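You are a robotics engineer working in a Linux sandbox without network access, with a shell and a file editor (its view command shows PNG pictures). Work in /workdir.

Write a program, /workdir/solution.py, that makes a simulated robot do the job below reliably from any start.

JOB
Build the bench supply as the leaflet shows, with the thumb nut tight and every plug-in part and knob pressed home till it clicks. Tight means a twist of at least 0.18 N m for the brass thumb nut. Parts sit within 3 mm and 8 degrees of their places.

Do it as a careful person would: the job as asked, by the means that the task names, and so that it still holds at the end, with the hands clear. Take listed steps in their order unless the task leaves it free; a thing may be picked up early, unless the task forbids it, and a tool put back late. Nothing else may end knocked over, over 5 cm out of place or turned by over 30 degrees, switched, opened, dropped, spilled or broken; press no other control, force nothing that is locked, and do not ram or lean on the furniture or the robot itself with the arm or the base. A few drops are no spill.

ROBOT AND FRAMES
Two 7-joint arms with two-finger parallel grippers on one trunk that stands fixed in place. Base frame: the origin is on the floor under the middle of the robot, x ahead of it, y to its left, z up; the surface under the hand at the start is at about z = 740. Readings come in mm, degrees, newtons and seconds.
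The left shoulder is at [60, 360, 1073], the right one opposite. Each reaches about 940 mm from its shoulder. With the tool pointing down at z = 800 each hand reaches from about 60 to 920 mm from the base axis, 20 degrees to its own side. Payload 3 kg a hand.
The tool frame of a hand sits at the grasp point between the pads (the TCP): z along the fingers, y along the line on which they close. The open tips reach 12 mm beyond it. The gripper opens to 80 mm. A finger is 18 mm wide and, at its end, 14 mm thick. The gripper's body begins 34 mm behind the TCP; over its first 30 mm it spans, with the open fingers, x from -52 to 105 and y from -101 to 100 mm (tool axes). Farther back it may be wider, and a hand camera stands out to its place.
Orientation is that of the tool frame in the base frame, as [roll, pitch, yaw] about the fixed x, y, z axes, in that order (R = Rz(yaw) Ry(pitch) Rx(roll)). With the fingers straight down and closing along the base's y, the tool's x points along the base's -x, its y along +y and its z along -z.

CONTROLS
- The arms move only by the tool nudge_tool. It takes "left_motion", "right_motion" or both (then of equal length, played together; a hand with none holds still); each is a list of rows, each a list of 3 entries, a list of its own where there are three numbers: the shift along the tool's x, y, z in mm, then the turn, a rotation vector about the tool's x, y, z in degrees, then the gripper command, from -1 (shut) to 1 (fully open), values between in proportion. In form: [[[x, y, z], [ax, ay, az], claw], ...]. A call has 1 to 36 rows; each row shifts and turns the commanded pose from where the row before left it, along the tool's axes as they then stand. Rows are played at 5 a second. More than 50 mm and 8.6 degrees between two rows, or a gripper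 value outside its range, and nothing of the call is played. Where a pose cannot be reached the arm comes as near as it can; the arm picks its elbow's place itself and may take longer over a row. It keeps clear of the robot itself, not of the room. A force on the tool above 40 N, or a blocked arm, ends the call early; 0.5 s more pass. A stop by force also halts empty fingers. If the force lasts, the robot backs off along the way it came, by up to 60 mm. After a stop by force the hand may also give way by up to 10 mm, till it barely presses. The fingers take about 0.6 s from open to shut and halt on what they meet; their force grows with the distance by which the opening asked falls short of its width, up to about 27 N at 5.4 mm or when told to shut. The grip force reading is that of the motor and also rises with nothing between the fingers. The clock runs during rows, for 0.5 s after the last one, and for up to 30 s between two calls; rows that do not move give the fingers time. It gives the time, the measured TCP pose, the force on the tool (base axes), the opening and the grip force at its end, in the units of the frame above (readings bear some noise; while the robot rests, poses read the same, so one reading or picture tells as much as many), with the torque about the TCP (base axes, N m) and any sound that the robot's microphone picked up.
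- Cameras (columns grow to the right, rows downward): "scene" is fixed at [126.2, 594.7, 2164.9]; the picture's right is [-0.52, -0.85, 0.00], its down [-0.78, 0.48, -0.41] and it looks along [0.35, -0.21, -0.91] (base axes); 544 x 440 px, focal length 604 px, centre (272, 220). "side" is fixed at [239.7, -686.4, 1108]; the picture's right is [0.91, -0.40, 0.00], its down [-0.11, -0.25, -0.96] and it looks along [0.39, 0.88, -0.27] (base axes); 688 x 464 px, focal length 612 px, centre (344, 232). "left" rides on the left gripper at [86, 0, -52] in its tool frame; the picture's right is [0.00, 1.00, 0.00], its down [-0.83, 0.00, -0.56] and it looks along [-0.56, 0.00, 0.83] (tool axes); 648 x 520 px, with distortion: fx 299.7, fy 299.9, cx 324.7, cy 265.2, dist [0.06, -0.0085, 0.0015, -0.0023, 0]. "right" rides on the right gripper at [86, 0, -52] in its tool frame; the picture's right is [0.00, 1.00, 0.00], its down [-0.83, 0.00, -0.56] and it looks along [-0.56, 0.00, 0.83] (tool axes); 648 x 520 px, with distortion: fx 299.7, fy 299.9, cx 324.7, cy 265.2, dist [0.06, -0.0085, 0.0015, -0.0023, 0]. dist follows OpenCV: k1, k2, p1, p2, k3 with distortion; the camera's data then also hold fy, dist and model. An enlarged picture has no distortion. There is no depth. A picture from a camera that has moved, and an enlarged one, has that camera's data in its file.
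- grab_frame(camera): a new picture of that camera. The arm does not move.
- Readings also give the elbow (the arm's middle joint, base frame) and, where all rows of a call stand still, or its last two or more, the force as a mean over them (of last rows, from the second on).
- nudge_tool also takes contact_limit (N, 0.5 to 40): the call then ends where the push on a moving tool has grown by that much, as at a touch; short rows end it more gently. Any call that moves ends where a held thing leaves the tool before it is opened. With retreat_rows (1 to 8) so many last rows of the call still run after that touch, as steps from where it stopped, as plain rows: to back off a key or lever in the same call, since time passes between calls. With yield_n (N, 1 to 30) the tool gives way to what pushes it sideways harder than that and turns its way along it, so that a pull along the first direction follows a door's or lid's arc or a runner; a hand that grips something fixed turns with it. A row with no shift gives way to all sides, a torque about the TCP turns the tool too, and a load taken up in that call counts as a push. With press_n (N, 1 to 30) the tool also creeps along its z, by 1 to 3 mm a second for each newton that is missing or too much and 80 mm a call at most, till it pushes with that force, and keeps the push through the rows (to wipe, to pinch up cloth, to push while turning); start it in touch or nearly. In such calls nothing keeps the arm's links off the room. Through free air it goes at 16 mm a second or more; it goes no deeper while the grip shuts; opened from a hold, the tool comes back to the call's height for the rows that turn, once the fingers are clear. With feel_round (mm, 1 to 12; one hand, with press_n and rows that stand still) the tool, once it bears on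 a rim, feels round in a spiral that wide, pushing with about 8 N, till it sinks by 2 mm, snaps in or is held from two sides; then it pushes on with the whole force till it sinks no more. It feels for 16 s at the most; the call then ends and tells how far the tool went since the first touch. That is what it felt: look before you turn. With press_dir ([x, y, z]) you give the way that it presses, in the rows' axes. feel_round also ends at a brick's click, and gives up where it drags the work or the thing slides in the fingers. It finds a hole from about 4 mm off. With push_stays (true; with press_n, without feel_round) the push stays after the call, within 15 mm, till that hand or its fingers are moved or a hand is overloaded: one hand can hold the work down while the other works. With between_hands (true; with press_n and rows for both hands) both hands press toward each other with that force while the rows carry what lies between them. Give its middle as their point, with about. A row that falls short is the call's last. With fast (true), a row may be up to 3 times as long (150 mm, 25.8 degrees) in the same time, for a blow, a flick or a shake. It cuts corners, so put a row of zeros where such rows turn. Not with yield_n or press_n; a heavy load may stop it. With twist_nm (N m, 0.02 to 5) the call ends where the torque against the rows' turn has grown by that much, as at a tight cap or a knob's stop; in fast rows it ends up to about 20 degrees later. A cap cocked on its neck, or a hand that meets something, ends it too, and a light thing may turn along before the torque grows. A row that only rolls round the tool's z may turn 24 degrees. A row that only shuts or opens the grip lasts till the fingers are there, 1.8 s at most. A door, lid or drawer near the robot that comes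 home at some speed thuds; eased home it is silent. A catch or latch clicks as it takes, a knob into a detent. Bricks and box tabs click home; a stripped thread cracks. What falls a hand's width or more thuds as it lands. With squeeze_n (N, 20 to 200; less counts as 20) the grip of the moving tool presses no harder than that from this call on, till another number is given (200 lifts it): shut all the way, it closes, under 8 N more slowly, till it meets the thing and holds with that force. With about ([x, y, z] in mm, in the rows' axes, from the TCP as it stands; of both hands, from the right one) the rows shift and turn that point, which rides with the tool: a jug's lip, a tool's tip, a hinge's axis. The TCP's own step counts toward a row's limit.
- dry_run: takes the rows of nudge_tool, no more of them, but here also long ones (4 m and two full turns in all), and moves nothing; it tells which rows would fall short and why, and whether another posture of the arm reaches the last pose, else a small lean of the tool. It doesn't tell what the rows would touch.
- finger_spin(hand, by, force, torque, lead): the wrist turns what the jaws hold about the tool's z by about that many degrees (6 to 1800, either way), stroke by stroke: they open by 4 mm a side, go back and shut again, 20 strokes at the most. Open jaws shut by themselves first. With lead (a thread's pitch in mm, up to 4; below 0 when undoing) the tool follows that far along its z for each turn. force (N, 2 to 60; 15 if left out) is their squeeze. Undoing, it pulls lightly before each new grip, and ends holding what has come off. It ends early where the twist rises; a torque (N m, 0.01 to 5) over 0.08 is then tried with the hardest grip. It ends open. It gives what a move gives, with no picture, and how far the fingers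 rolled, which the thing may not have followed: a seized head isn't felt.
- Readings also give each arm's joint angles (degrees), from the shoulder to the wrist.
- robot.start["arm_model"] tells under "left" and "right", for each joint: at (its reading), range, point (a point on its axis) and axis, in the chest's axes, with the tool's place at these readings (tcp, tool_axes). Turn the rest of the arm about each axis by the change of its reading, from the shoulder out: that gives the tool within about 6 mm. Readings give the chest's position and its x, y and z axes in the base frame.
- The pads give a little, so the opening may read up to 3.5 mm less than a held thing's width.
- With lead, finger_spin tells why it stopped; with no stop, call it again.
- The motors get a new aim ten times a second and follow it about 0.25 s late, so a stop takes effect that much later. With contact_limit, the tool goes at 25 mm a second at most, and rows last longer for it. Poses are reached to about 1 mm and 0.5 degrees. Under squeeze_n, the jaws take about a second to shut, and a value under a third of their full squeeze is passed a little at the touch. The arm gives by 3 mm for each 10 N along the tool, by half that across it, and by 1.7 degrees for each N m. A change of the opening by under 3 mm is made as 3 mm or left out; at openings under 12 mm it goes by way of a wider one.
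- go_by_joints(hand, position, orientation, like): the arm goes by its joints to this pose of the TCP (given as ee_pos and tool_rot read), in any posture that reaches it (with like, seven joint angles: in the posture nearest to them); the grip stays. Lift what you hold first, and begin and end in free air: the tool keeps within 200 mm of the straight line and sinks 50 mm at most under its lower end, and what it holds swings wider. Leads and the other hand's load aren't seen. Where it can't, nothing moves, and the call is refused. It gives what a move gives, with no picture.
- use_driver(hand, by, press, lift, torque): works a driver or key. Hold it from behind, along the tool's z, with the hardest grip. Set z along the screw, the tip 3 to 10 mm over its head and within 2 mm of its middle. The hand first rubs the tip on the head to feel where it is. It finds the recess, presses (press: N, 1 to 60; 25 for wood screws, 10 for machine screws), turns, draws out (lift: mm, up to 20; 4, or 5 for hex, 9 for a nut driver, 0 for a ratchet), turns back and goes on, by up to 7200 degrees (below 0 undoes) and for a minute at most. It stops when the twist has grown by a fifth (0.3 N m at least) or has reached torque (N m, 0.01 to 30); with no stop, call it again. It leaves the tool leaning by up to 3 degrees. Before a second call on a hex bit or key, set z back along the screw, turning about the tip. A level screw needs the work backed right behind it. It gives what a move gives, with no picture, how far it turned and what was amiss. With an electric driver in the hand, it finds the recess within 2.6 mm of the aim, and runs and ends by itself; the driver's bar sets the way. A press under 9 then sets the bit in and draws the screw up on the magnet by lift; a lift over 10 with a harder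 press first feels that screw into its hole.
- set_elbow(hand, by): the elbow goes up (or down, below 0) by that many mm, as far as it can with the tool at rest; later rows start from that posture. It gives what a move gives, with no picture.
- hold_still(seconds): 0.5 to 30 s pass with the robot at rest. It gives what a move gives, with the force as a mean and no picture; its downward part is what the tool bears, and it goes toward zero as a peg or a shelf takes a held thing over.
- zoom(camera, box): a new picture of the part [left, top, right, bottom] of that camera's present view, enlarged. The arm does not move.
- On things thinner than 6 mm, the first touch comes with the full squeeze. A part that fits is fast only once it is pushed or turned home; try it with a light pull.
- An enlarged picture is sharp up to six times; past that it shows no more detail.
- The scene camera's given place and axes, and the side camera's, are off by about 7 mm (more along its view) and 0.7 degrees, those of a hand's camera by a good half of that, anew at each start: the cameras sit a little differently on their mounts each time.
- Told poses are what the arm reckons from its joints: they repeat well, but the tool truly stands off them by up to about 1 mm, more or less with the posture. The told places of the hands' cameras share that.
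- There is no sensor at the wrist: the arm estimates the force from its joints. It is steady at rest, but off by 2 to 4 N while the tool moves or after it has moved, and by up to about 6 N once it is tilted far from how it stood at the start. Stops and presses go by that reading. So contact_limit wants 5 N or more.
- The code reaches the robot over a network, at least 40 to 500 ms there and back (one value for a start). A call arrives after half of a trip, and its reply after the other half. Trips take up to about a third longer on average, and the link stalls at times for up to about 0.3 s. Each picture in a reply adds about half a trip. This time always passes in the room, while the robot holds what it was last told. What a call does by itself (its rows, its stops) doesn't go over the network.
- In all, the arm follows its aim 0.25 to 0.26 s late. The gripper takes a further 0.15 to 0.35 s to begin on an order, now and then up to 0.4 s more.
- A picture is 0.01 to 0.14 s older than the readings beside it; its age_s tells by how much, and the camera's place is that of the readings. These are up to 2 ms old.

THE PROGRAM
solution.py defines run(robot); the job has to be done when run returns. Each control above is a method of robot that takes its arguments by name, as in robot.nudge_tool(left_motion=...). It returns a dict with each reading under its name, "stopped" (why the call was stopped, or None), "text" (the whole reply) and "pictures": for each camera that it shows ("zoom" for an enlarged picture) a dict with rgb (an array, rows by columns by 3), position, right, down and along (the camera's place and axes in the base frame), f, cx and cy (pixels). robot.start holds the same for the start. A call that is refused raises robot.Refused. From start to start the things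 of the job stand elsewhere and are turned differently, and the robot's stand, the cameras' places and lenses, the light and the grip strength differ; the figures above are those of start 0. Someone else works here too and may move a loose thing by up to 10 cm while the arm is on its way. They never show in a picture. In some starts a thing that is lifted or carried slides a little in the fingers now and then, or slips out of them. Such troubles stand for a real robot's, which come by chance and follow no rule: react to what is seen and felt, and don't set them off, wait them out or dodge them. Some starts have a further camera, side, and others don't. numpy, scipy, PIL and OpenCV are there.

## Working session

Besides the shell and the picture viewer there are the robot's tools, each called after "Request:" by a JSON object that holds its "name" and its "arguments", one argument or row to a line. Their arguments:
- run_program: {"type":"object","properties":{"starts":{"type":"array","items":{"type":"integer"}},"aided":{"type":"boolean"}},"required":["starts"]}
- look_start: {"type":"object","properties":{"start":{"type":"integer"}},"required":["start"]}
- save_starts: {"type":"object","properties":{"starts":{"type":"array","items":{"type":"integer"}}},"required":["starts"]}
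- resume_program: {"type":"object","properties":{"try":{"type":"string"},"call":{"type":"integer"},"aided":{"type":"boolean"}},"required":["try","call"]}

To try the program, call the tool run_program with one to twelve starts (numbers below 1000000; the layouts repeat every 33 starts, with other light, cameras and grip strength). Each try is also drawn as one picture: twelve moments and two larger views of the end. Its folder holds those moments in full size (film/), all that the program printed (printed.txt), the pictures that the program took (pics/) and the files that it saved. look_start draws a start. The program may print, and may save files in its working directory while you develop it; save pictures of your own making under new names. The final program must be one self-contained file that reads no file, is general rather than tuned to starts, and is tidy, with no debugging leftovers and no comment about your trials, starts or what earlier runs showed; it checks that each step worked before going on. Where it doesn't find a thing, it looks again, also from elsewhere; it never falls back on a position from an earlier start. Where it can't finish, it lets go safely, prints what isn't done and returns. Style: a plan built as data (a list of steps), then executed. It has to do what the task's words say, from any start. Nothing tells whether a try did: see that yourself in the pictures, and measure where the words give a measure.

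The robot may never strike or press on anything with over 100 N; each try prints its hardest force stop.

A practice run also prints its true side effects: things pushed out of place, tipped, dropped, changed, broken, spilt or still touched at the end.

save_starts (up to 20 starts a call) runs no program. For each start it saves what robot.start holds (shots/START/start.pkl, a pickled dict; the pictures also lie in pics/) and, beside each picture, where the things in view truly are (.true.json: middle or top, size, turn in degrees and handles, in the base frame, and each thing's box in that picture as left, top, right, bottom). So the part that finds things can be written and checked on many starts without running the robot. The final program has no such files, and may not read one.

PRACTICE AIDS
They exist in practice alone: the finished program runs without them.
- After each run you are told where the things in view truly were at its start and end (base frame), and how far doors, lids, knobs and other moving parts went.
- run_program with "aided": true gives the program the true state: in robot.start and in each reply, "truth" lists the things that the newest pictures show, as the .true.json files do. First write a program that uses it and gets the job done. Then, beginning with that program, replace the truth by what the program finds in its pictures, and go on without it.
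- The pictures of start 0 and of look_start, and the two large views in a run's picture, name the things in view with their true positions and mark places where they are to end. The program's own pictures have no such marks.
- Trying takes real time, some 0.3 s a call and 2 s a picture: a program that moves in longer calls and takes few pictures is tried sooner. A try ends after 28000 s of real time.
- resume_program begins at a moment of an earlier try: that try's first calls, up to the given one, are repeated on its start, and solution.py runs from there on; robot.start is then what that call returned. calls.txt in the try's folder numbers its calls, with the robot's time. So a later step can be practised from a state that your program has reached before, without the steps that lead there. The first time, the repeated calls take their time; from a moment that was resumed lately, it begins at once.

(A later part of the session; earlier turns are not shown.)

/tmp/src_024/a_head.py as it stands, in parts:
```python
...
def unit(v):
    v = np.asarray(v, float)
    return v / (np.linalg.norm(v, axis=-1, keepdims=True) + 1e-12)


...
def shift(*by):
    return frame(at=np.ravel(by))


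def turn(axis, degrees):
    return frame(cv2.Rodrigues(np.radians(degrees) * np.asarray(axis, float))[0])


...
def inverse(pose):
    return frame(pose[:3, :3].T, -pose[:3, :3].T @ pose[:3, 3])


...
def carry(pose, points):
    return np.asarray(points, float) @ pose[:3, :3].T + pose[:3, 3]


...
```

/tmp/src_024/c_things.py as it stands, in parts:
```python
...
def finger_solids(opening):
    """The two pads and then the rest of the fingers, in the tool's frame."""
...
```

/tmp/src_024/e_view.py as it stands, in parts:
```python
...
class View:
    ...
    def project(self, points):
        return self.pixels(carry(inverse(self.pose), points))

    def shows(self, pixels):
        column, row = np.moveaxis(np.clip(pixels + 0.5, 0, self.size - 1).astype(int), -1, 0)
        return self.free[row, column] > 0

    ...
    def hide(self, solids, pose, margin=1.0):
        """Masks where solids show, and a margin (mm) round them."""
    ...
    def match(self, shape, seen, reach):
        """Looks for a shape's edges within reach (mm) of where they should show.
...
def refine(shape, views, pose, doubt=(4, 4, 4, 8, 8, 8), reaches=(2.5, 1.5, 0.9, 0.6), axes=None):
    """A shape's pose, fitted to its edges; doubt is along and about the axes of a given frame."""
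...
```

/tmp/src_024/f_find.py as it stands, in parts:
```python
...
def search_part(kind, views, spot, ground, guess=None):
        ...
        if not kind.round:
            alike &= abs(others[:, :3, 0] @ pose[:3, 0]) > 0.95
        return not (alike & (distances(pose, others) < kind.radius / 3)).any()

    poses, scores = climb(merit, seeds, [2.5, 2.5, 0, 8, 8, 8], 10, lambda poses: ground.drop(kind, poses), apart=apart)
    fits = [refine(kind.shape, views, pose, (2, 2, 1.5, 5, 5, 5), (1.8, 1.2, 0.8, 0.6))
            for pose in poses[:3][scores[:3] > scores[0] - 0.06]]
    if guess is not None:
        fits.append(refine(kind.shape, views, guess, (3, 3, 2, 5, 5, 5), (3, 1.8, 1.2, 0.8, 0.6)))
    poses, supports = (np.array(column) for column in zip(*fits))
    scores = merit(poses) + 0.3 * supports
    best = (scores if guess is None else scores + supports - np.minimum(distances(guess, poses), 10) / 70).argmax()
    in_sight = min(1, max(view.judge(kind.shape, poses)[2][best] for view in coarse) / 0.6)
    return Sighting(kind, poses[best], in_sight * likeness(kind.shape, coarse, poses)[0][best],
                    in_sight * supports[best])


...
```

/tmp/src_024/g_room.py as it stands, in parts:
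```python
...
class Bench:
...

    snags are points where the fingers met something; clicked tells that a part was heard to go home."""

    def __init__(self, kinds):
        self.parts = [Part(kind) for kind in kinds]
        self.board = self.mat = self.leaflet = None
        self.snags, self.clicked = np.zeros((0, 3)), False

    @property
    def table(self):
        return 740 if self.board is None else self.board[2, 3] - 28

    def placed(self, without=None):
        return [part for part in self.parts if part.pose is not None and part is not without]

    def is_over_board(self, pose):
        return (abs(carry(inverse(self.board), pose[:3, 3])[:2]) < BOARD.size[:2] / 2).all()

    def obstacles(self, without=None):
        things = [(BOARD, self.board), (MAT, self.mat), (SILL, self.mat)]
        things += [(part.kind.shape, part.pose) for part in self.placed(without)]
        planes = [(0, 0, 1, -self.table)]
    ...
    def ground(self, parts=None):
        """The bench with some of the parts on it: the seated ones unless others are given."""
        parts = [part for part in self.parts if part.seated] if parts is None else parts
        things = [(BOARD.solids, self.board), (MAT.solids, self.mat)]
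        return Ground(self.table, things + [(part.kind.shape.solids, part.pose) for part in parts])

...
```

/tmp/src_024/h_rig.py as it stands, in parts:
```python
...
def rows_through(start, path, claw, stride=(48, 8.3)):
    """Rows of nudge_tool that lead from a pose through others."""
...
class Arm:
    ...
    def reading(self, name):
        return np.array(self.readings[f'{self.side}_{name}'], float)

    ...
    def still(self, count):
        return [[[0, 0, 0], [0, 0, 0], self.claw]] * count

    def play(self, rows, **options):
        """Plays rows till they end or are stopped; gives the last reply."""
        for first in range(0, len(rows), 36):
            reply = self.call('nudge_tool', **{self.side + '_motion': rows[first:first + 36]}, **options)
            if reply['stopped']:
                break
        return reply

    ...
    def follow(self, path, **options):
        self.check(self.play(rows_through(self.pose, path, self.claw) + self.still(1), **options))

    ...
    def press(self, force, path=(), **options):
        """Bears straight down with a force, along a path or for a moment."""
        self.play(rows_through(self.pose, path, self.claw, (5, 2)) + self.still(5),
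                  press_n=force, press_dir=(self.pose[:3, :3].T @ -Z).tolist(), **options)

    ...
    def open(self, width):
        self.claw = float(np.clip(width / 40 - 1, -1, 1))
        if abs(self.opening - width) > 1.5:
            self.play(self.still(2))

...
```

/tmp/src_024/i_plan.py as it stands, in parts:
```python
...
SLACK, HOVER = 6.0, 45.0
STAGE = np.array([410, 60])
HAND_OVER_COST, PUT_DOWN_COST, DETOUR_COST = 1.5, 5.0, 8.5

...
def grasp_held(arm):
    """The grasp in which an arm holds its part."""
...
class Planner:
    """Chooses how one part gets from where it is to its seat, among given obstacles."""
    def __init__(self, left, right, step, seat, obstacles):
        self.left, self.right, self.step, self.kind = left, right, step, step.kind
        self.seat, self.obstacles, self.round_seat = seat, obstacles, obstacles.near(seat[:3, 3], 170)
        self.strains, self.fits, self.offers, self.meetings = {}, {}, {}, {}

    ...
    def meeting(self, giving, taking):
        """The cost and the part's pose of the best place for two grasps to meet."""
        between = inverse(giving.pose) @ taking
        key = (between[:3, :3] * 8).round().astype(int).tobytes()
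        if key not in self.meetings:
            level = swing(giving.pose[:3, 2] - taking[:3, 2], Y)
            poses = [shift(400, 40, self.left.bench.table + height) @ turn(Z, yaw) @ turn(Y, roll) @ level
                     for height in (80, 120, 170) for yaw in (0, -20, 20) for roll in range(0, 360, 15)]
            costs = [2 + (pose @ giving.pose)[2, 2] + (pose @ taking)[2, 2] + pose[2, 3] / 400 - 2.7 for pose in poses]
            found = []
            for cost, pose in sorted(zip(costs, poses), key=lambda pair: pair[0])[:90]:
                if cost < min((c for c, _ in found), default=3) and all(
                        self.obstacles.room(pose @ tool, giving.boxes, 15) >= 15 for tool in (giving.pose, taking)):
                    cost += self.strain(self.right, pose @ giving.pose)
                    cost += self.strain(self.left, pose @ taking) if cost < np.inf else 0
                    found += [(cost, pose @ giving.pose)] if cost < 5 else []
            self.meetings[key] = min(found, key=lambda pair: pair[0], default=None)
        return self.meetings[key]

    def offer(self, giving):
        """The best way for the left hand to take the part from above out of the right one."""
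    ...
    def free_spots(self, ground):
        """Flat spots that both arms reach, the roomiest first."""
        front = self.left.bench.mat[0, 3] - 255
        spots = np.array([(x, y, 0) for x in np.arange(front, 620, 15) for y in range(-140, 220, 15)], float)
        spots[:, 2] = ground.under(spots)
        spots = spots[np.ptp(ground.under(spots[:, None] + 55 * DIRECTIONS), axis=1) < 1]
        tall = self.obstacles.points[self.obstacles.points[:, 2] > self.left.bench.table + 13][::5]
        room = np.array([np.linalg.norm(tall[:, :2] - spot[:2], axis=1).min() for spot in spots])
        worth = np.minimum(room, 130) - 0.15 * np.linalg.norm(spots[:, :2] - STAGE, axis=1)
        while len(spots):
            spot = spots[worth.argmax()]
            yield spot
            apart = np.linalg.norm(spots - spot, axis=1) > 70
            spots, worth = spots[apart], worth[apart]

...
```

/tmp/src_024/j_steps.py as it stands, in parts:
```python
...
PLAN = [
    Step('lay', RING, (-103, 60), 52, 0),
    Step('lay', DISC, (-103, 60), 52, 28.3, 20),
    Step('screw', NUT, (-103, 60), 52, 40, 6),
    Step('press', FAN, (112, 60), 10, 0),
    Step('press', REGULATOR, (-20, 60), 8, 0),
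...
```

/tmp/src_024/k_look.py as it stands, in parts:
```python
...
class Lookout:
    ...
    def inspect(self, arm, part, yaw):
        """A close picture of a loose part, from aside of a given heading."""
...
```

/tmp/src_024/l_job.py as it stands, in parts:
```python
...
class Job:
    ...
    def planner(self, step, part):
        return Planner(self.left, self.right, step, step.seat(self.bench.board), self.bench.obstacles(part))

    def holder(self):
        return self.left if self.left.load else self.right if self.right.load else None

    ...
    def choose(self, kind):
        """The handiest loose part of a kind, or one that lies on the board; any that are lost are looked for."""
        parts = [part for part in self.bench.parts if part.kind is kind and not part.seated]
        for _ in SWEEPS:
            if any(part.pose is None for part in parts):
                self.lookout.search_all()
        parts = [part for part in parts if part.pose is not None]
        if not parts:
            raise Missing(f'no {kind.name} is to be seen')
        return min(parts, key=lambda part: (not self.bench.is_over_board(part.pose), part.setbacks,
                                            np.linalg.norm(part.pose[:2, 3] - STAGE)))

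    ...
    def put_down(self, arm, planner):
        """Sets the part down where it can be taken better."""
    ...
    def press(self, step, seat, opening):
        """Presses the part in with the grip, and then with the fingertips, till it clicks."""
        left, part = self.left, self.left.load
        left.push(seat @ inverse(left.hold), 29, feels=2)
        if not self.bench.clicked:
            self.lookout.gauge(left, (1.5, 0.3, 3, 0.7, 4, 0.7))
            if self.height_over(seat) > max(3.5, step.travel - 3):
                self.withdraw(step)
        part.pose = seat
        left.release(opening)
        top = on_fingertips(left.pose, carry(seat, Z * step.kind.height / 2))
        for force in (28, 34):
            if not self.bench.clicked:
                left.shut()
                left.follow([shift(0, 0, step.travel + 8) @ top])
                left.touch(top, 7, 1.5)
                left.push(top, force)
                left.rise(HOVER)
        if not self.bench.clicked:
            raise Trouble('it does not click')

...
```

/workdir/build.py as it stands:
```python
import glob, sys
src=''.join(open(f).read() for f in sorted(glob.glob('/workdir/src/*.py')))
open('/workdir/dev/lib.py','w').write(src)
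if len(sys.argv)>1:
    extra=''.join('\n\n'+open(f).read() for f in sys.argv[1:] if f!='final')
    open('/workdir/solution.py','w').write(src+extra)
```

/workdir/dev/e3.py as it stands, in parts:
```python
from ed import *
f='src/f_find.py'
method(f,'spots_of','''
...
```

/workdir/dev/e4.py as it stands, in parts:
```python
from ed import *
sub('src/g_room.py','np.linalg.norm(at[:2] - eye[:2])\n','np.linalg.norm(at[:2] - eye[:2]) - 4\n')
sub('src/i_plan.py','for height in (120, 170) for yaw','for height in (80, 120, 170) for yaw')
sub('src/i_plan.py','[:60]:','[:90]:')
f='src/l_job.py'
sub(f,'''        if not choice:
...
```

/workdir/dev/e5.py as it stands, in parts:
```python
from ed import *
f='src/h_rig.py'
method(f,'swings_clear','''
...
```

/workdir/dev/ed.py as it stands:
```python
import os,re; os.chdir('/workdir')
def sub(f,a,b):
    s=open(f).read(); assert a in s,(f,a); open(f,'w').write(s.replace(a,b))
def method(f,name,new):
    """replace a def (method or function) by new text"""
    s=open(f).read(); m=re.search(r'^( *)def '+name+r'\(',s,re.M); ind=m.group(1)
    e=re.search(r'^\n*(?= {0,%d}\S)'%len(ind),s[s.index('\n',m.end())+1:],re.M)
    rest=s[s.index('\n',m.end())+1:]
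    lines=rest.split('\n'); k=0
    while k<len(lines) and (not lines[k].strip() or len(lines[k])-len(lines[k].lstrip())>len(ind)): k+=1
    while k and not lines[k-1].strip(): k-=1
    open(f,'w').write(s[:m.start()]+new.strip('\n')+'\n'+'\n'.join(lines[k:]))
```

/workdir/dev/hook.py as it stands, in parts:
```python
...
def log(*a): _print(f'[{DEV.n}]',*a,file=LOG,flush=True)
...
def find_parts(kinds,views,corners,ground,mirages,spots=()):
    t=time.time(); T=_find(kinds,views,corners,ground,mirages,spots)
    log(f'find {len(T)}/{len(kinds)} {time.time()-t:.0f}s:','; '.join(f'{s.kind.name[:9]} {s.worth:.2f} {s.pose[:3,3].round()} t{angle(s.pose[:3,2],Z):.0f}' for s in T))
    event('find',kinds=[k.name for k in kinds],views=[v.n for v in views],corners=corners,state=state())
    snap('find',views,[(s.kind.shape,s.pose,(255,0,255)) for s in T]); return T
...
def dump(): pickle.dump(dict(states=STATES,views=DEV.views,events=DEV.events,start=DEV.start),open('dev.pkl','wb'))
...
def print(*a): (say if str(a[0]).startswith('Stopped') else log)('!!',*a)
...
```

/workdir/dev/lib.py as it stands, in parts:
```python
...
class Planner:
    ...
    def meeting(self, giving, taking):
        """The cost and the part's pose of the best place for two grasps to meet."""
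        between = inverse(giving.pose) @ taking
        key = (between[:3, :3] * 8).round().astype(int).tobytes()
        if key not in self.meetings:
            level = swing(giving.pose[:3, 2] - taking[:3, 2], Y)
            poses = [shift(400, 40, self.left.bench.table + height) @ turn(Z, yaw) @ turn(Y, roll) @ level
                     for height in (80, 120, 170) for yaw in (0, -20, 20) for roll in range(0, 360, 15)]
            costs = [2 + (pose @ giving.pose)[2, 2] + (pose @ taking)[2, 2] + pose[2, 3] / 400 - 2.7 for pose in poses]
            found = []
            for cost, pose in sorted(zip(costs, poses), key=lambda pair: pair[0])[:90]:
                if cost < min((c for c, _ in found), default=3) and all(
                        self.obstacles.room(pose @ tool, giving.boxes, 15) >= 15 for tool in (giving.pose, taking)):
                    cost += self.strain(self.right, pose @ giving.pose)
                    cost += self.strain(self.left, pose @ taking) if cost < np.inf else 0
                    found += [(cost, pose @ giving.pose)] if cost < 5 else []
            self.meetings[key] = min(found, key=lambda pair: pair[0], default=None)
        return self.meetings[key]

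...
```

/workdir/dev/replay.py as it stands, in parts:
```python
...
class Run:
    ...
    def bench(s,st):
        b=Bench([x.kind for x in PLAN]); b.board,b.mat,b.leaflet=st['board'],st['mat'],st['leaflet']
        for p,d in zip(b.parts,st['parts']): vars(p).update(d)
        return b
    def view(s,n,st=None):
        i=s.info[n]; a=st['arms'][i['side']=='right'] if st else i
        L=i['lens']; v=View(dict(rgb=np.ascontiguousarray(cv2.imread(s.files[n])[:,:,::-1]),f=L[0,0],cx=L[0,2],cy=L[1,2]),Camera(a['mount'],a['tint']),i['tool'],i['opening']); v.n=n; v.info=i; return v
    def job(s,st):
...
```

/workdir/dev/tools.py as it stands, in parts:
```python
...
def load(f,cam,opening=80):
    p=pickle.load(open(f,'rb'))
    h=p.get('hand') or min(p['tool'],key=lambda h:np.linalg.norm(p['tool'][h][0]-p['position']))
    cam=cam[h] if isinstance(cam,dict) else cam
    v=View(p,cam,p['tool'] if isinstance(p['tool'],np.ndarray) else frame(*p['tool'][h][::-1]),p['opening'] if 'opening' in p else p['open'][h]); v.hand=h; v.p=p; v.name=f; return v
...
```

```bash
cd /workdir && python3 - <<'E'
import sys; sys.path.insert(0,'dev')
from ed import *
sub('src/f_find.py',"""        fits.append(refine(kind.shape, views, guess, (3, 3, 2, 5, 5, 5), (3, 1.8, 1.2, 0.8, 0.6)))
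""","""        fits += [refine(kind.shape, views, pose, (3, 3, 2, 5, 5, 5), (3, 1.8, 1.2, 0.8, 0.6))
                 for pose in (guess, fits[0][0] @ turn(X, 180))]
""")
E
python3 build.py; cat > dev/k2.py <<'E'
from replay import *
import sys,lib
# hand-over at other places: costs on recorded states
import inspect,textwrap
src=textwrap.dedent(inspect.getsource(Planner.meeting))
def with_spot(x,y):
    d=dict(vars(lib)); exec(src.replace('shift(400, 40,',f'shift({x}, {y},'),d); return d['meeting']
SP=[(400,40),(440,20),(460,0),(480,-20),(520,-30),(560,-40)]
M={s:with_spot(*s) for s in SP}
rows=[]
for name in sys.argv[1:]:
    R=Run(name+'/')
    for n,st in sorted(R.states.items()):
        if st['arms'][1]['load'] is None or st['step']>=20: continue
        j=R.job(st); step=PLAN[st['step']]; g=grasp_held(j.right); row=[]
        for s in SP:
            Planner.meeting=M[s]; p=j.planner(step,j.right.load); o=p.offer(g)
            row.append((o.cost,(o.giver@j.right.hold)[2,3]-740) if o else (np.nan,np.nan))
        rows.append((name,n,step.kind.name,row))
pickle.dump(rows,open(f'/tmp/k2_{sys.argv[1]}.pkl','wb'))
E
cd dev; time (python3 k2.py 024_start16 024_start4 024_start5 024_start7 & python3 k2.py 024_start9 024_start13 024_start17 024_start20; wait); python3 - <<'E'
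import pickle,glob,numpy as np
np.set_printoptions(precision=2,suppress=True,linewidth=170)
rows=sum((pickle.load(open(f,'rb')) for f in glob.glob('/tmp/k2_*.pkl')),[])
A=np.array([r[3] for r in rows]); ok=~np.isnan(A[:,0,0]); print(len(A),ok.sum())
A=A[ok]
print('fail',np.isnan(A[:,:,0]).sum(0)); print('dcost mean',np.nanmean(A[:,:,0]-A[:,:1,0],0)); print('dcost max',np.nanmax(A[:,:,0]-A[:,:1,0],0))
for h in (80,120,170): print(h,(abs(A[:,:,1]-h)<5).sum(0))
E
```

```text
131 123
fail [0 0 0 0 0 0]
dcost mean [0.   0.   0.   0.   0.02 0.02]
dcost max [0.   0.02 0.02 0.1  0.1  0.1 ]
80 [121 120 120 109  62  66]
120 [ 2  3  3 14 61 57]
170 [0 0 0 0 0 0]
real	3m36.361s
user	7m5.761s
sys	0m2.627s
```

```bash
cd /workdir && grep -h "find_mat" runs/024_*/log.txt | awk '{print $3,$4,$5,$6,$7,$8}' | sort | uniq | head -30; grep -h "^\[[0-9]*\] put_down" runs/024_*/log.txt | cut -d' ' -f3-12 | awk '{print $1,$2,$5,$7,$8,$9}' | sort | head -70 | column -c 200; grep -c "== put_down" runs/024_*/log.txt | tr '\n' ' '
```

```text
[639.5 244.6 752.6] yaw 0.1 0.58
[639.9 243.3 752.6] yaw -0.2 0.63
[640. 194.9 752.2] yaw 0.1 0.64
[640. 243.8 751.6] yaw 0.1 0.76
[640.1 243.9 751.6] yaw 0.1 0.83
[640.3 193.9 752.1] yaw -0.0 0.81
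[640.3 194.3 751.9] yaw -0.0 0.79
[640.4 194. 752.3] yaw -0.1 0.80
[640.4 194.3 751.5] yaw 0.1 0.87
[640.4 195. 751.9] yaw 0.0 0.58
[640.5 244. 752.2] yaw -0.1 0.65
[640.6 243.6 751.7] yaw 0.1 0.79
[640.6 244.5 751.7] yaw 0.1 0.76
[640.8 194.8 751.5] yaw 0.0 0.76
[640.8 244.3 752.4] yaw 0.1 0.79
[640.9 243.7 752.4] yaw 0.0 0.82
[641.1 194.3 752.2] yaw 0.0 0.78
[641.1 244.1 752.2] yaw 0.2 0.58
[641.2 194.1 752.4] yaw 0.0 0.76
[642.2 195.4 752.2] yaw 0.3 0.62
[688.7 193.9 750.9] yaw 0.1 0.76
[689.8 194. 750.9] yaw 0.2 0.78
[690. 244.6 752.1] yaw -0.1 0.57
[690. 244.8 752.1] yaw 0.1 0.64
runs/024_start13/log.txt:7 runs/024_start14/log.txt:9 runs/024_start16/log.txt:6 runs/024_start17/log.txt:7 runs/024_start20/log.txt:5 runs/024_start22/log.txt:8 runs/024_start4/log.txt:6 runs/024_start5/log.txt:6 runs/024_start6/log.txt:3 runs/024_start7/log.txt:9 runs/024_start8/log.txt:5 runs/024_start9/log.txt:7 bash: column: command not found
```

```bash
cd /workdir && python3 - <<'E'
import sys; sys.path.insert(0,'dev')
from ed import *
sub('src/i_plan.py',"""STAGE = np.array([410, 60])
""","")
sub('src/i_plan.py',"""            poses = [shift(400, 40, self.left.bench.table + height) @ turn(Z, yaw) @ turn(Y, roll) @ level
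                     for height in (80, 120, 170) for yaw in (0, -20, 20) for roll in range(0, 360, 15)]""",
"""            poses = [shift(*self.bench.stage, self.bench.table + height) @ turn(Z, yaw) @ turn(Y, roll) @ level
                     for height in (80, 95, 120, 170) for yaw in (0, -20, 20) for roll in range(0, 360, 15)]""")
sub('src/i_plan.py',"key=lambda pair: pair[0])[:90]","key=lambda pair: pair[0])[:120]")
sub('src/i_plan.py',"front = self.left.bench.mat[0, 3] - 255","front = self.bench.mat[0, 3] - 255")
sub('src/i_plan.py',"for x in np.arange(front, 620, 15)","for x in np.arange(front, 640, 15)")
sub('src/i_plan.py',"> self.left.bench.table + 13]","> self.bench.table + 13]")
sub('src/i_plan.py',"0.15 * np.linalg.norm(spots[:, :2] - STAGE, axis=1)","0.25 * np.linalg.norm(spots[:, :2] - self.bench.stage, axis=1)")
sub('src/i_plan.py',"self.left, self.right, self.step, self.kind = left, right, step, step.kind","self.left, self.right, self.bench, self.step, self.kind = left, right, left.bench, step, step.kind")
sub('src/l_job.py',"part.pose[:2, 3] - STAGE","part.pose[:2, 3] - self.bench.stage")
sub('src/g_room.py',"""    def placed(self""","""    @property
    def stage(self):
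        \"\"\"Where parts are handed over or set down: between the arms, and well back from the table's edge.\"\"\"
        return self.mat[:2, 3] - [165, 225]

    def placed(self""")
E
grep -n STAGE src/* dev/hook.py; python3 build.py; cat > dev/k3.py <<'E'
from replay import *
import sys,lib
rows=[]
for name in sys.argv[1:]:
    R=Run(name+'/'); L=open(R.dir+'/log.txt').read()
    for n,st in sorted(R.states.items()):
        if st['step']>=20: continue
        if f'[{n}] == put_down' in L:
            j=R.job(st); step=PLAN[st['step']]; arm=j.holder(); t=time.time()
            c=j.planner(step,arm.load).put_down(arm,grasp_held(arm),j.bench.ground())
            old=L.split(f'[{n}] put_down')[1].split('\n')[0]
            print(name[4:],n,step.kind.name,arm.side[0],c and f'{c.cost:.1f} {(c.tool[:2,3]-j.bench.mat[:2,3]).round()}',f'{time.time()-t:.0f}s','old',old.split()[4:5],flush=True)
        elif f'[{n}] == hand_over' in L:
            j=R.job(st); step=PLAN[st['step']]; o=j.planner(step,j.right.load).offer(grasp_held(j.right))
            rows.append((o.cost,(o.giver@j.right.hold)[2,3]-740) if o else (np.nan,np.nan))
A=np.array(rows); print(len(A),np.isnan(A[:,0]).sum(),np.nanmean(A[:,0]),np.unique(A[:,1].round(-1),return_counts=True))
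E
cd dev; time (python3 k3.py 024_start17 024_start4 024_start5 > /tmp/a.txt & python3 k3.py 024_start9 024_start14 024_start7 > /tmp/b.txt; wait); cat /tmp/a.txt /tmp/b.txt
```

```text
start17 407 capacitor l 2.3 [-200. -250.] 13s old ['c2.3']
start17 472 capacitor l 2.3 [-210. -250.] 13s old ['c2.3']
start17 543 capacitor l 2.3 [-210. -250.] 14s old ['c2.3']
start17 610 capacitor l 2.3 [-224. -250.] 13s old ['c2.3']
start17 789 red fuse l 4.9 [-201. -249.] 7s old ['c4.9']
start17 863 blue fuse l 4.9 [-210. -250.] 7s old ['c4.9']
start17 930 yellow fuse l 4.9 [-212. -250.] 7s old ['c4.9']
start4 333 rectifier l 2.8 [-257. -334.] 7s old ['c2.8']
start4 376 capacitor l 2.3 [-255.  -93.] 13s old ['c2.3']
start4 442 capacitor l 3.0 [-255. -334.] 15s old ['c2.3']
start4 510 capacitor l 3.0 [-255. -334.] 17s old ['c2.8']
start4 579 capacitor l 3.0 [-261. -323.] 18s old ['c2.5']
start4 910 blue fuse l 5.4 [-246. -334.] 7s old ['c4.9']
start5 330 capacitor l 2.6 [-240. -309.] 16s old ['c2.7']
start5 400 capacitor l 2.3 [-251. -309.] 17s old ['c2.3']
start5 470 capacitor l 2.3 [-253. -309.] 17s old ['c2.3']
start5 543 capacitor l 2.3 [-253. -308.] 16s old ['c2.3']
start5 787 blue fuse l 4.8 [-231. -309.] 8s old ['c4.8']
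start5 857 yellow fuse l 4.8 [-231. -308.] 8s old ['c4.8']
45 0 0.6565798123212311 (array([ 80.,  90., 100., 120.]), array([36,  5,  3,  1]))
start9 466 capacitor l 2.3 [-245. -199.] 14s old ['c2.3']
start9 533 capacitor l 2.3 [-255. -185.] 14s old ['c2.3']
start9 598 capacitor l 2.3 [-255. -184.] 14s old ['c2.3']
start9 709 relay r 3.1 [ -60. -299.] 9s old ['c3.2']
start9 831 red fuse l 4.9 [-244. -199.] 7s old ['c4.9']
start9 899 blue fuse l 4.9 [-246. -199.] 7s old ['c4.9']
start9 982 yellow fuse l 4.9 [-249. -199.] 7s old ['c4.9']
start14 205 regulator l 1.8 [-255.  -86.] 5s old ['c1.8']
start14 412 capacitor l 3.1 [-268.  -84.] 13s old ['c3.1']
start14 481 capacitor l 2.7 [-244.  -84.] 14s old ['c2.7']
start14 522 capacitor l 2.3 [-255. -294.] 14s old ['c2.3']
start14 638 capacitor l 3.2 [-255.  -84.] 15s old ['c3.2']
start14 871 blue fuse l 4.9 [-201. -354.] 9s old ['c5.5']
start14 935 yellow fuse l 4.9 [-202. -354.] 8s old ['c5.3']
start14 1049 terminal l 3.8 [-205. -249.] 24s old ['c3.8']
start14 1144 white knob r 0.8 [-210. -250.] 4s old ['c0.8']
start7 343 capacitor r 2.3 [-249. -214.] 16s old ['c2.3']
start7 402 capacitor l 2.3 [-253. -219.] 16s old ['c2.3']
start7 471 capacitor l 2.3 [-240. -219.] 18s old ['c2.3']
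start7 543 capacitor l 2.6 [-240. -219.] 14s old ['c2.6']
start7 711 red fuse l 4.9 [-232. -219.] 5s old ['c4.9']
start7 776 blue fuse l 4.9 [-230. -218.] 5s old ['c4.9']
start7 846 yellow fuse l 4.9 [-231. -219.] 6s old ['c4.9']
start7 973 terminal r 3.8 [-239. -218.] 15s old ['c3.8']
start7 1039 red knob r 0.8 [-241. -218.] 2s old ['c0.8']
44 0 0.7357568348043245 (array([ 80.,  90., 100., 120.]), array([36,  4,  3,  1]))
real	4m57.648s
user	9m27.407s
sys	0m9.427s
```

```bash
cd /workdir && cat > dev/k4.py <<'E'
import re,glob,numpy as np,collections
out=collections.defaultdict(list)
for f in sorted(glob.glob('/workdir/runs/02[1-9]*/log.txt')):
    T=open(f).read()
    for blk in re.split(r'\n(?=\[\d+\] == )',T):
        m=re.match(r'\[(\d+)\] == fit (.*) real',blk)
        if not m or 'snap' not in blk: continue
        L=[l for l in blk.split('\n') if 'nudge_tool left' in l and ' p[' in l]
        k=next((i for i,l in enumerate(L) if 'snap' in l),None)
        if k is None: continue
        z=[float(re.search(r' p\[([^\]]*)\]',l)[1].split()[2]) for l in L[:k+1]]
        F=[float(re.search(r' F\[([^\]]*)\]',l)[1].split()[2]) for l in L[:k+1]]
        o=[float(re.search(r' o([\d.]+) ',l)[1]) for l in L[:k+1]]
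        hi=[z[i]-z[k] for i in range(k) if F[i]>13]
        out[m[2]].append((max(hi,default=0),max(F),sum('feel_round' in l for l in L[:k+1]),o[k]<3,f.split('/')[-2],m[1]))
for k,v in out.items():
    a=np.array([x[:4] for x in v],float)
    print(f'{k:12s} n{len(a)} high>13N: p50 {np.percentile(a[:,0],50):.1f} max {a[:,0].max():.1f} | Fmax p50 {np.percentile(a[:,1],50):.0f} max {a[:,1].max():.0f} | feels {int((a[:,2]>0).sum())} tips {int(a[:,3].sum())}',[(x[4][1:],x[5],round(x[0],1)) for x in v if x[0]>3][:6])
E
python3 dev/k4.py
```

```text
fan          n27 high>13N: p50 1.0 max 1.4 | Fmax p50 17 max 21 | feels 0 tips 0 []
regulator    n52 high>13N: p50 1.0 max 2.7 | Fmax p50 19 max 25 | feels 1 tips 0 []
rectifier    n26 high>13N: p50 1.0 max 3.3 | Fmax p50 19 max 36 | feels 0 tips 1 [('24_start16', '362', 3.3)]
capacitor    n100 high>13N: p50 3.1 max 5.6 | Fmax p50 15 max 21 | feels 12 tips 0 [('21_start11', '394', 4.3), ('21_start11', '534', 3.1), ('21_start11', '607', 3.2), ('21_start12', '481', 3.7), ('21_start13', '448', 3.9), ('21_start13', '585', 3.9)]
relay        n47 high>13N: p50 3.4 max 5.7 | Fmax p50 19 max 35 | feels 13 tips 2 [('21_start11', '680', 3.3), ('21_start11', '728', 3.4), ('21_start14', '737', 3.4), ('21_start15', '780', 3.1), ('21_start17', '717', 3.8), ('21_start5', '636', 5.7)]
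red fuse     n22 high>13N: p50 4.0 max 4.9 | Fmax p50 19 max 32 | feels 7 tips 2 [('21_start14', '841', 4.9), ('21_start17', '790', 3.9), ('21_start9', '802', 3.8), ('23_start18', '709', 4.2), ('23_start19', '723', 4.8), ('23_start21', '979', 4.1)]
blue fuse    n22 high>13N: p50 4.4 max 9.6 | Fmax p50 19 max 28 | feels 3 tips 1 [('21_start11', '873', 4.1), ('21_start14', '910', 4.1), ('21_start15', '922', 4.2), ('21_start17', '859', 4.3), ('21_start9', '866', 4.5), ('23_start12', '847', 4.6)]
yellow fuse  n21 high>13N: p50 4.3 max 6.1 | Fmax p50 19 max 32 | feels 6 tips 1 [('21_start17', '925', 3.7), ('21_start9', '935', 4.8), ('23_start19', '867', 3.7), ('23_start2', '921', 4.2), ('23_start21', '1128', 4.5), ('24_start13', '888', 3.9)]
terminal     n42 high>13N: p50 0.9 max 1.3 | Fmax p50 17 max 26 | feels 6 tips 0 []
red knob     n20 high>13N: p50 1.0 max 1.3 | Fmax p50 19 max 25 | feels 0 tips 0 []
white knob   n20 high>13N: p50 1.0 max 4.2 | Fmax p50 19 max 22 | feels 1 tips 1 [('24_start7', '1090', 4.2)]
```

```bash
cd /workdir && python3 - <<'E'
import sys; sys.path.insert(0,'dev')
from ed import *
method('src/h_rig.py','push','''
    def push(self, home, most, feels=0, rim=np.inf):
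        """Pushes down toward a pose in small steps, till something clicks or the push gets too hard.

        The steps slant inward, as the arm gives outward. Where it sticks it feels round for the way in,
        and while it is still as high as a rim it pushes only lightly."""
        rest, aim = min(self.reading('wrist_force')[2], 3), self.pose[:3, 3]
        inward, force = unit((self.linkage.points[0] - aim) * [1, 1, 0]), 0
        for _ in range(24):
            height = self.pose[2, 3] - home[2, 3]
            if self.bench.clicked or force > (most if height < rim else 14) or height < -3:
                break
            by = 2.4 * (0.3 * inward * (force > 3) - Z)
            if self.play(rows_through(self.pose, [shift(by) @ self.pose], self.claw) + self.still(2))['stopped']:
                return
            aim, force = aim + by, self.reading('wrist_force')[2] - rest
            if feels and force > 9 and self.pose[2, 3] - home[2, 3] > max(2.2, height - 0.3):
                self.press(12, feel_round=2.5)
                aim, force, feels = self.pose[:3, 3], 0, feels - 1
        self.follow([shift(self.pose[:3, 3] - aim) @ self.pose])
''')
sub('src/l_job.py',"left.push(seat @ inverse(left.hold), 29, feels=2)","left.push(seat @ inverse(left.hold), 29, feels=2, rim=step.travel - 0.7)")
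E
rm -f pics/a.png; python3 dev/mont.py 4 480 1.0 runs/024_start{4,5,7,8,9,13,14,17,20,22}/final0.jpg; W=220 bash dev/lg.sh 024_start4 640 675 | head -60
```

```text
[640] right n6 {'contact_limit': 8} t1295 p[628.5 -34.2 766.9] r[ 179.6 -0.1 -147.3] F[-1.7 -0.5 0.2] o31.9 g0.1 
[643] held relay 0.42/1.00 moved [ 1.1 0.1 1.1 -0.1 10.4 0.1] err[ 0.5 -0.7 0.9] tilt 100.4/90 0.1s
[643] == hand_over relay real 2031s
[647] held relay 0.04/1.00 moved [ 0.1 -0. 0. 0.1 0.2 -0.1] err[ 1.1 -0.3 0.4] tilt 50.7/40 0.2s
[651] held relay 0.18/0.51 moved [-0.6 0.1 -1.8 1.5 -2.1 0.7] err[ 0.3 -0.6 -1.3] tilt 48.5/40 0.1s
[651] held relay 0.18/0.89 moved [ -0.2 0.1 -0.4 0.6 -10.9 3.2] err[ 0.8 -0.6 0.1] tilt 39.4/40 0.1s
[651] !! relay: it has moved in the fingers
[651] == recover relay real 2051s
[653] == hand_over relay real 2054s
[657] held relay 0.55/1.00 moved [ 0.5 -0. -0.3 0.3 9.5 -0.4] err[ 1.2 -0.5 -0.7] tilt 54.3/45 0.1s
[661] held relay 0.42/0.73 moved [-0.1 -0.8 -1.7 1.1 -2.9 -0.7] err[ 1. -1.7 -2.2] tilt 46.8/41 0.1s
[661] held relay 0.42/0.98 moved [-0.5 -0.4 -0.6 2.2 -9.5 0.6] err[ 0.6 -1.3 -1.1] tilt 40.1/41 0.1s
[661] !! relay: it has moved in the fingers
[661] == recover relay real 2074s
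[663] == hand_over relay real 2076s
[667] held relay 0.55/0.85 moved [ 1.1 0. -0.1 0.2 8.2 0.2] err[ 1.8 -1.4 -0.8] tilt 52.9/45 0.1s
[671] held relay 0.43/0.71 moved [-0.2 -0.7 -1.8 0.4 -1. -0.6] err[ 2.3 -1.4 -2.7] tilt 48.0/42 0.0s
[671] held relay 0.44/0.99 moved [-1.2 0.1 -0. -0.1 -8.1 -0.7] err[ 1.3 -0.6 -0.9] tilt 41.0/42 0.0s
[671] !! relay: it has moved in the fingers
[671] == recover relay real 2094s
[673] == let_go relay real 2097s
```

View /workdir/pics/a.png

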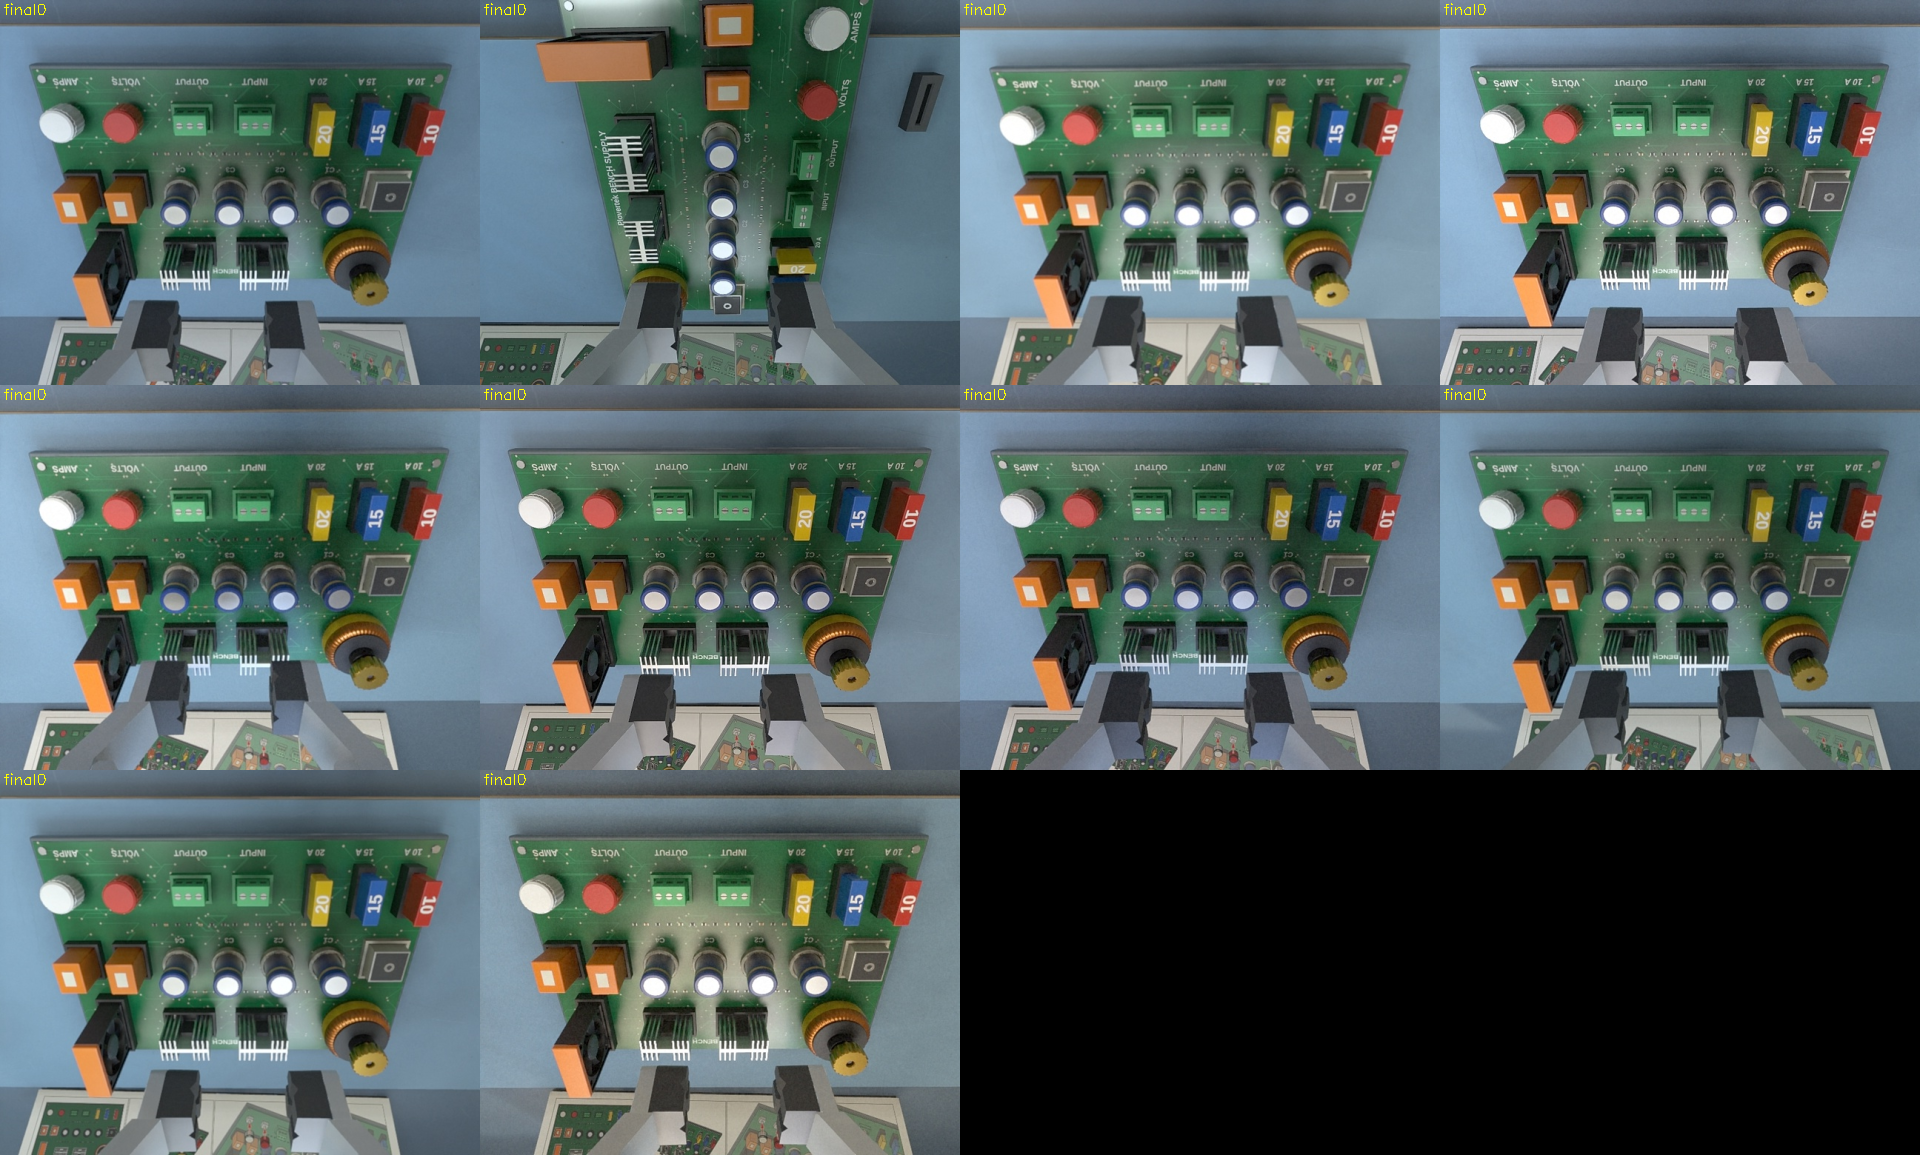

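```bash
cd /workdir && cat > dev/k5.py <<'E'
from replay import *
seen={}
for d in sorted(glob.glob('/workdir/runs/02[134]_*'))[::-1]:
    seen.setdefault(d.split('start')[1],d.split('/')[-1])
tiles=[]
for k,name in sorted(seen.items(),key=lambda kv:int(kv[0])):
    R=Run(name+'/'); st=R.states[min(R.states)]; L=st['leaflet']
    # lowest row of the leaflet holds the last steps
    yy,zz=np.meshgrid(np.arange(212,-212,-0.45),np.arange(-35,-149,-0.45)); P=carry(L,np.dstack([0*yy,yy,zz]))
    best=np.zeros(yy.shape); img=np.zeros(yy.shape+(3,),np.uint8)
    for n in sorted(R.info)[:]:
        i=R.info[n]; pose=i['tool']@i['mount']; A=carry(inverse(pose),P[::20,::20]); u=A@i['lens'].T; u=u[...,:2]/np.maximum(u[...,2:],5)
        if ((u>0)&(u<[648,520])).all(2).mean()<0.15 or n<40: continue
        v=R.view(n); v.hide(finger_solids(v.opening),v.tool,4); px=v.project(P); A=carry(inverse(v.pose),P); w=v.shows(px)*v.lens[0,0]/A[...,2]*abs(unit(P-v.pose[:3,3])@L[:3,0])*(A[...,2]>50)
        w=w*(v.opening>55 or n<70); m=w>best; best[m]=w[m]; img[m]=cv2.remap(v.rgb,px.astype(np.float32),None,cv2.INTER_CUBIC)[m]
    img=(255*(img/255.)**.8).astype(np.uint8)[:,:,::-1].copy(); cv2.putText(img,k,(5,22),0,.8,(0,0,255),2); tiles.append(cv2.resize(img,None,fx=.68,fy=.68,interpolation=cv2.INTER_AREA))
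while len(tiles)%3: tiles.append(0*tiles[0])
cv2.imwrite('/workdir/pics/a.png',np.vstack([np.hstack(tiles[i:i+3]) for i in range(0,len(tiles),3)]))
E
rm -f pics/a.png; cd dev; python3 k5.py
```

```text
(no output)
```

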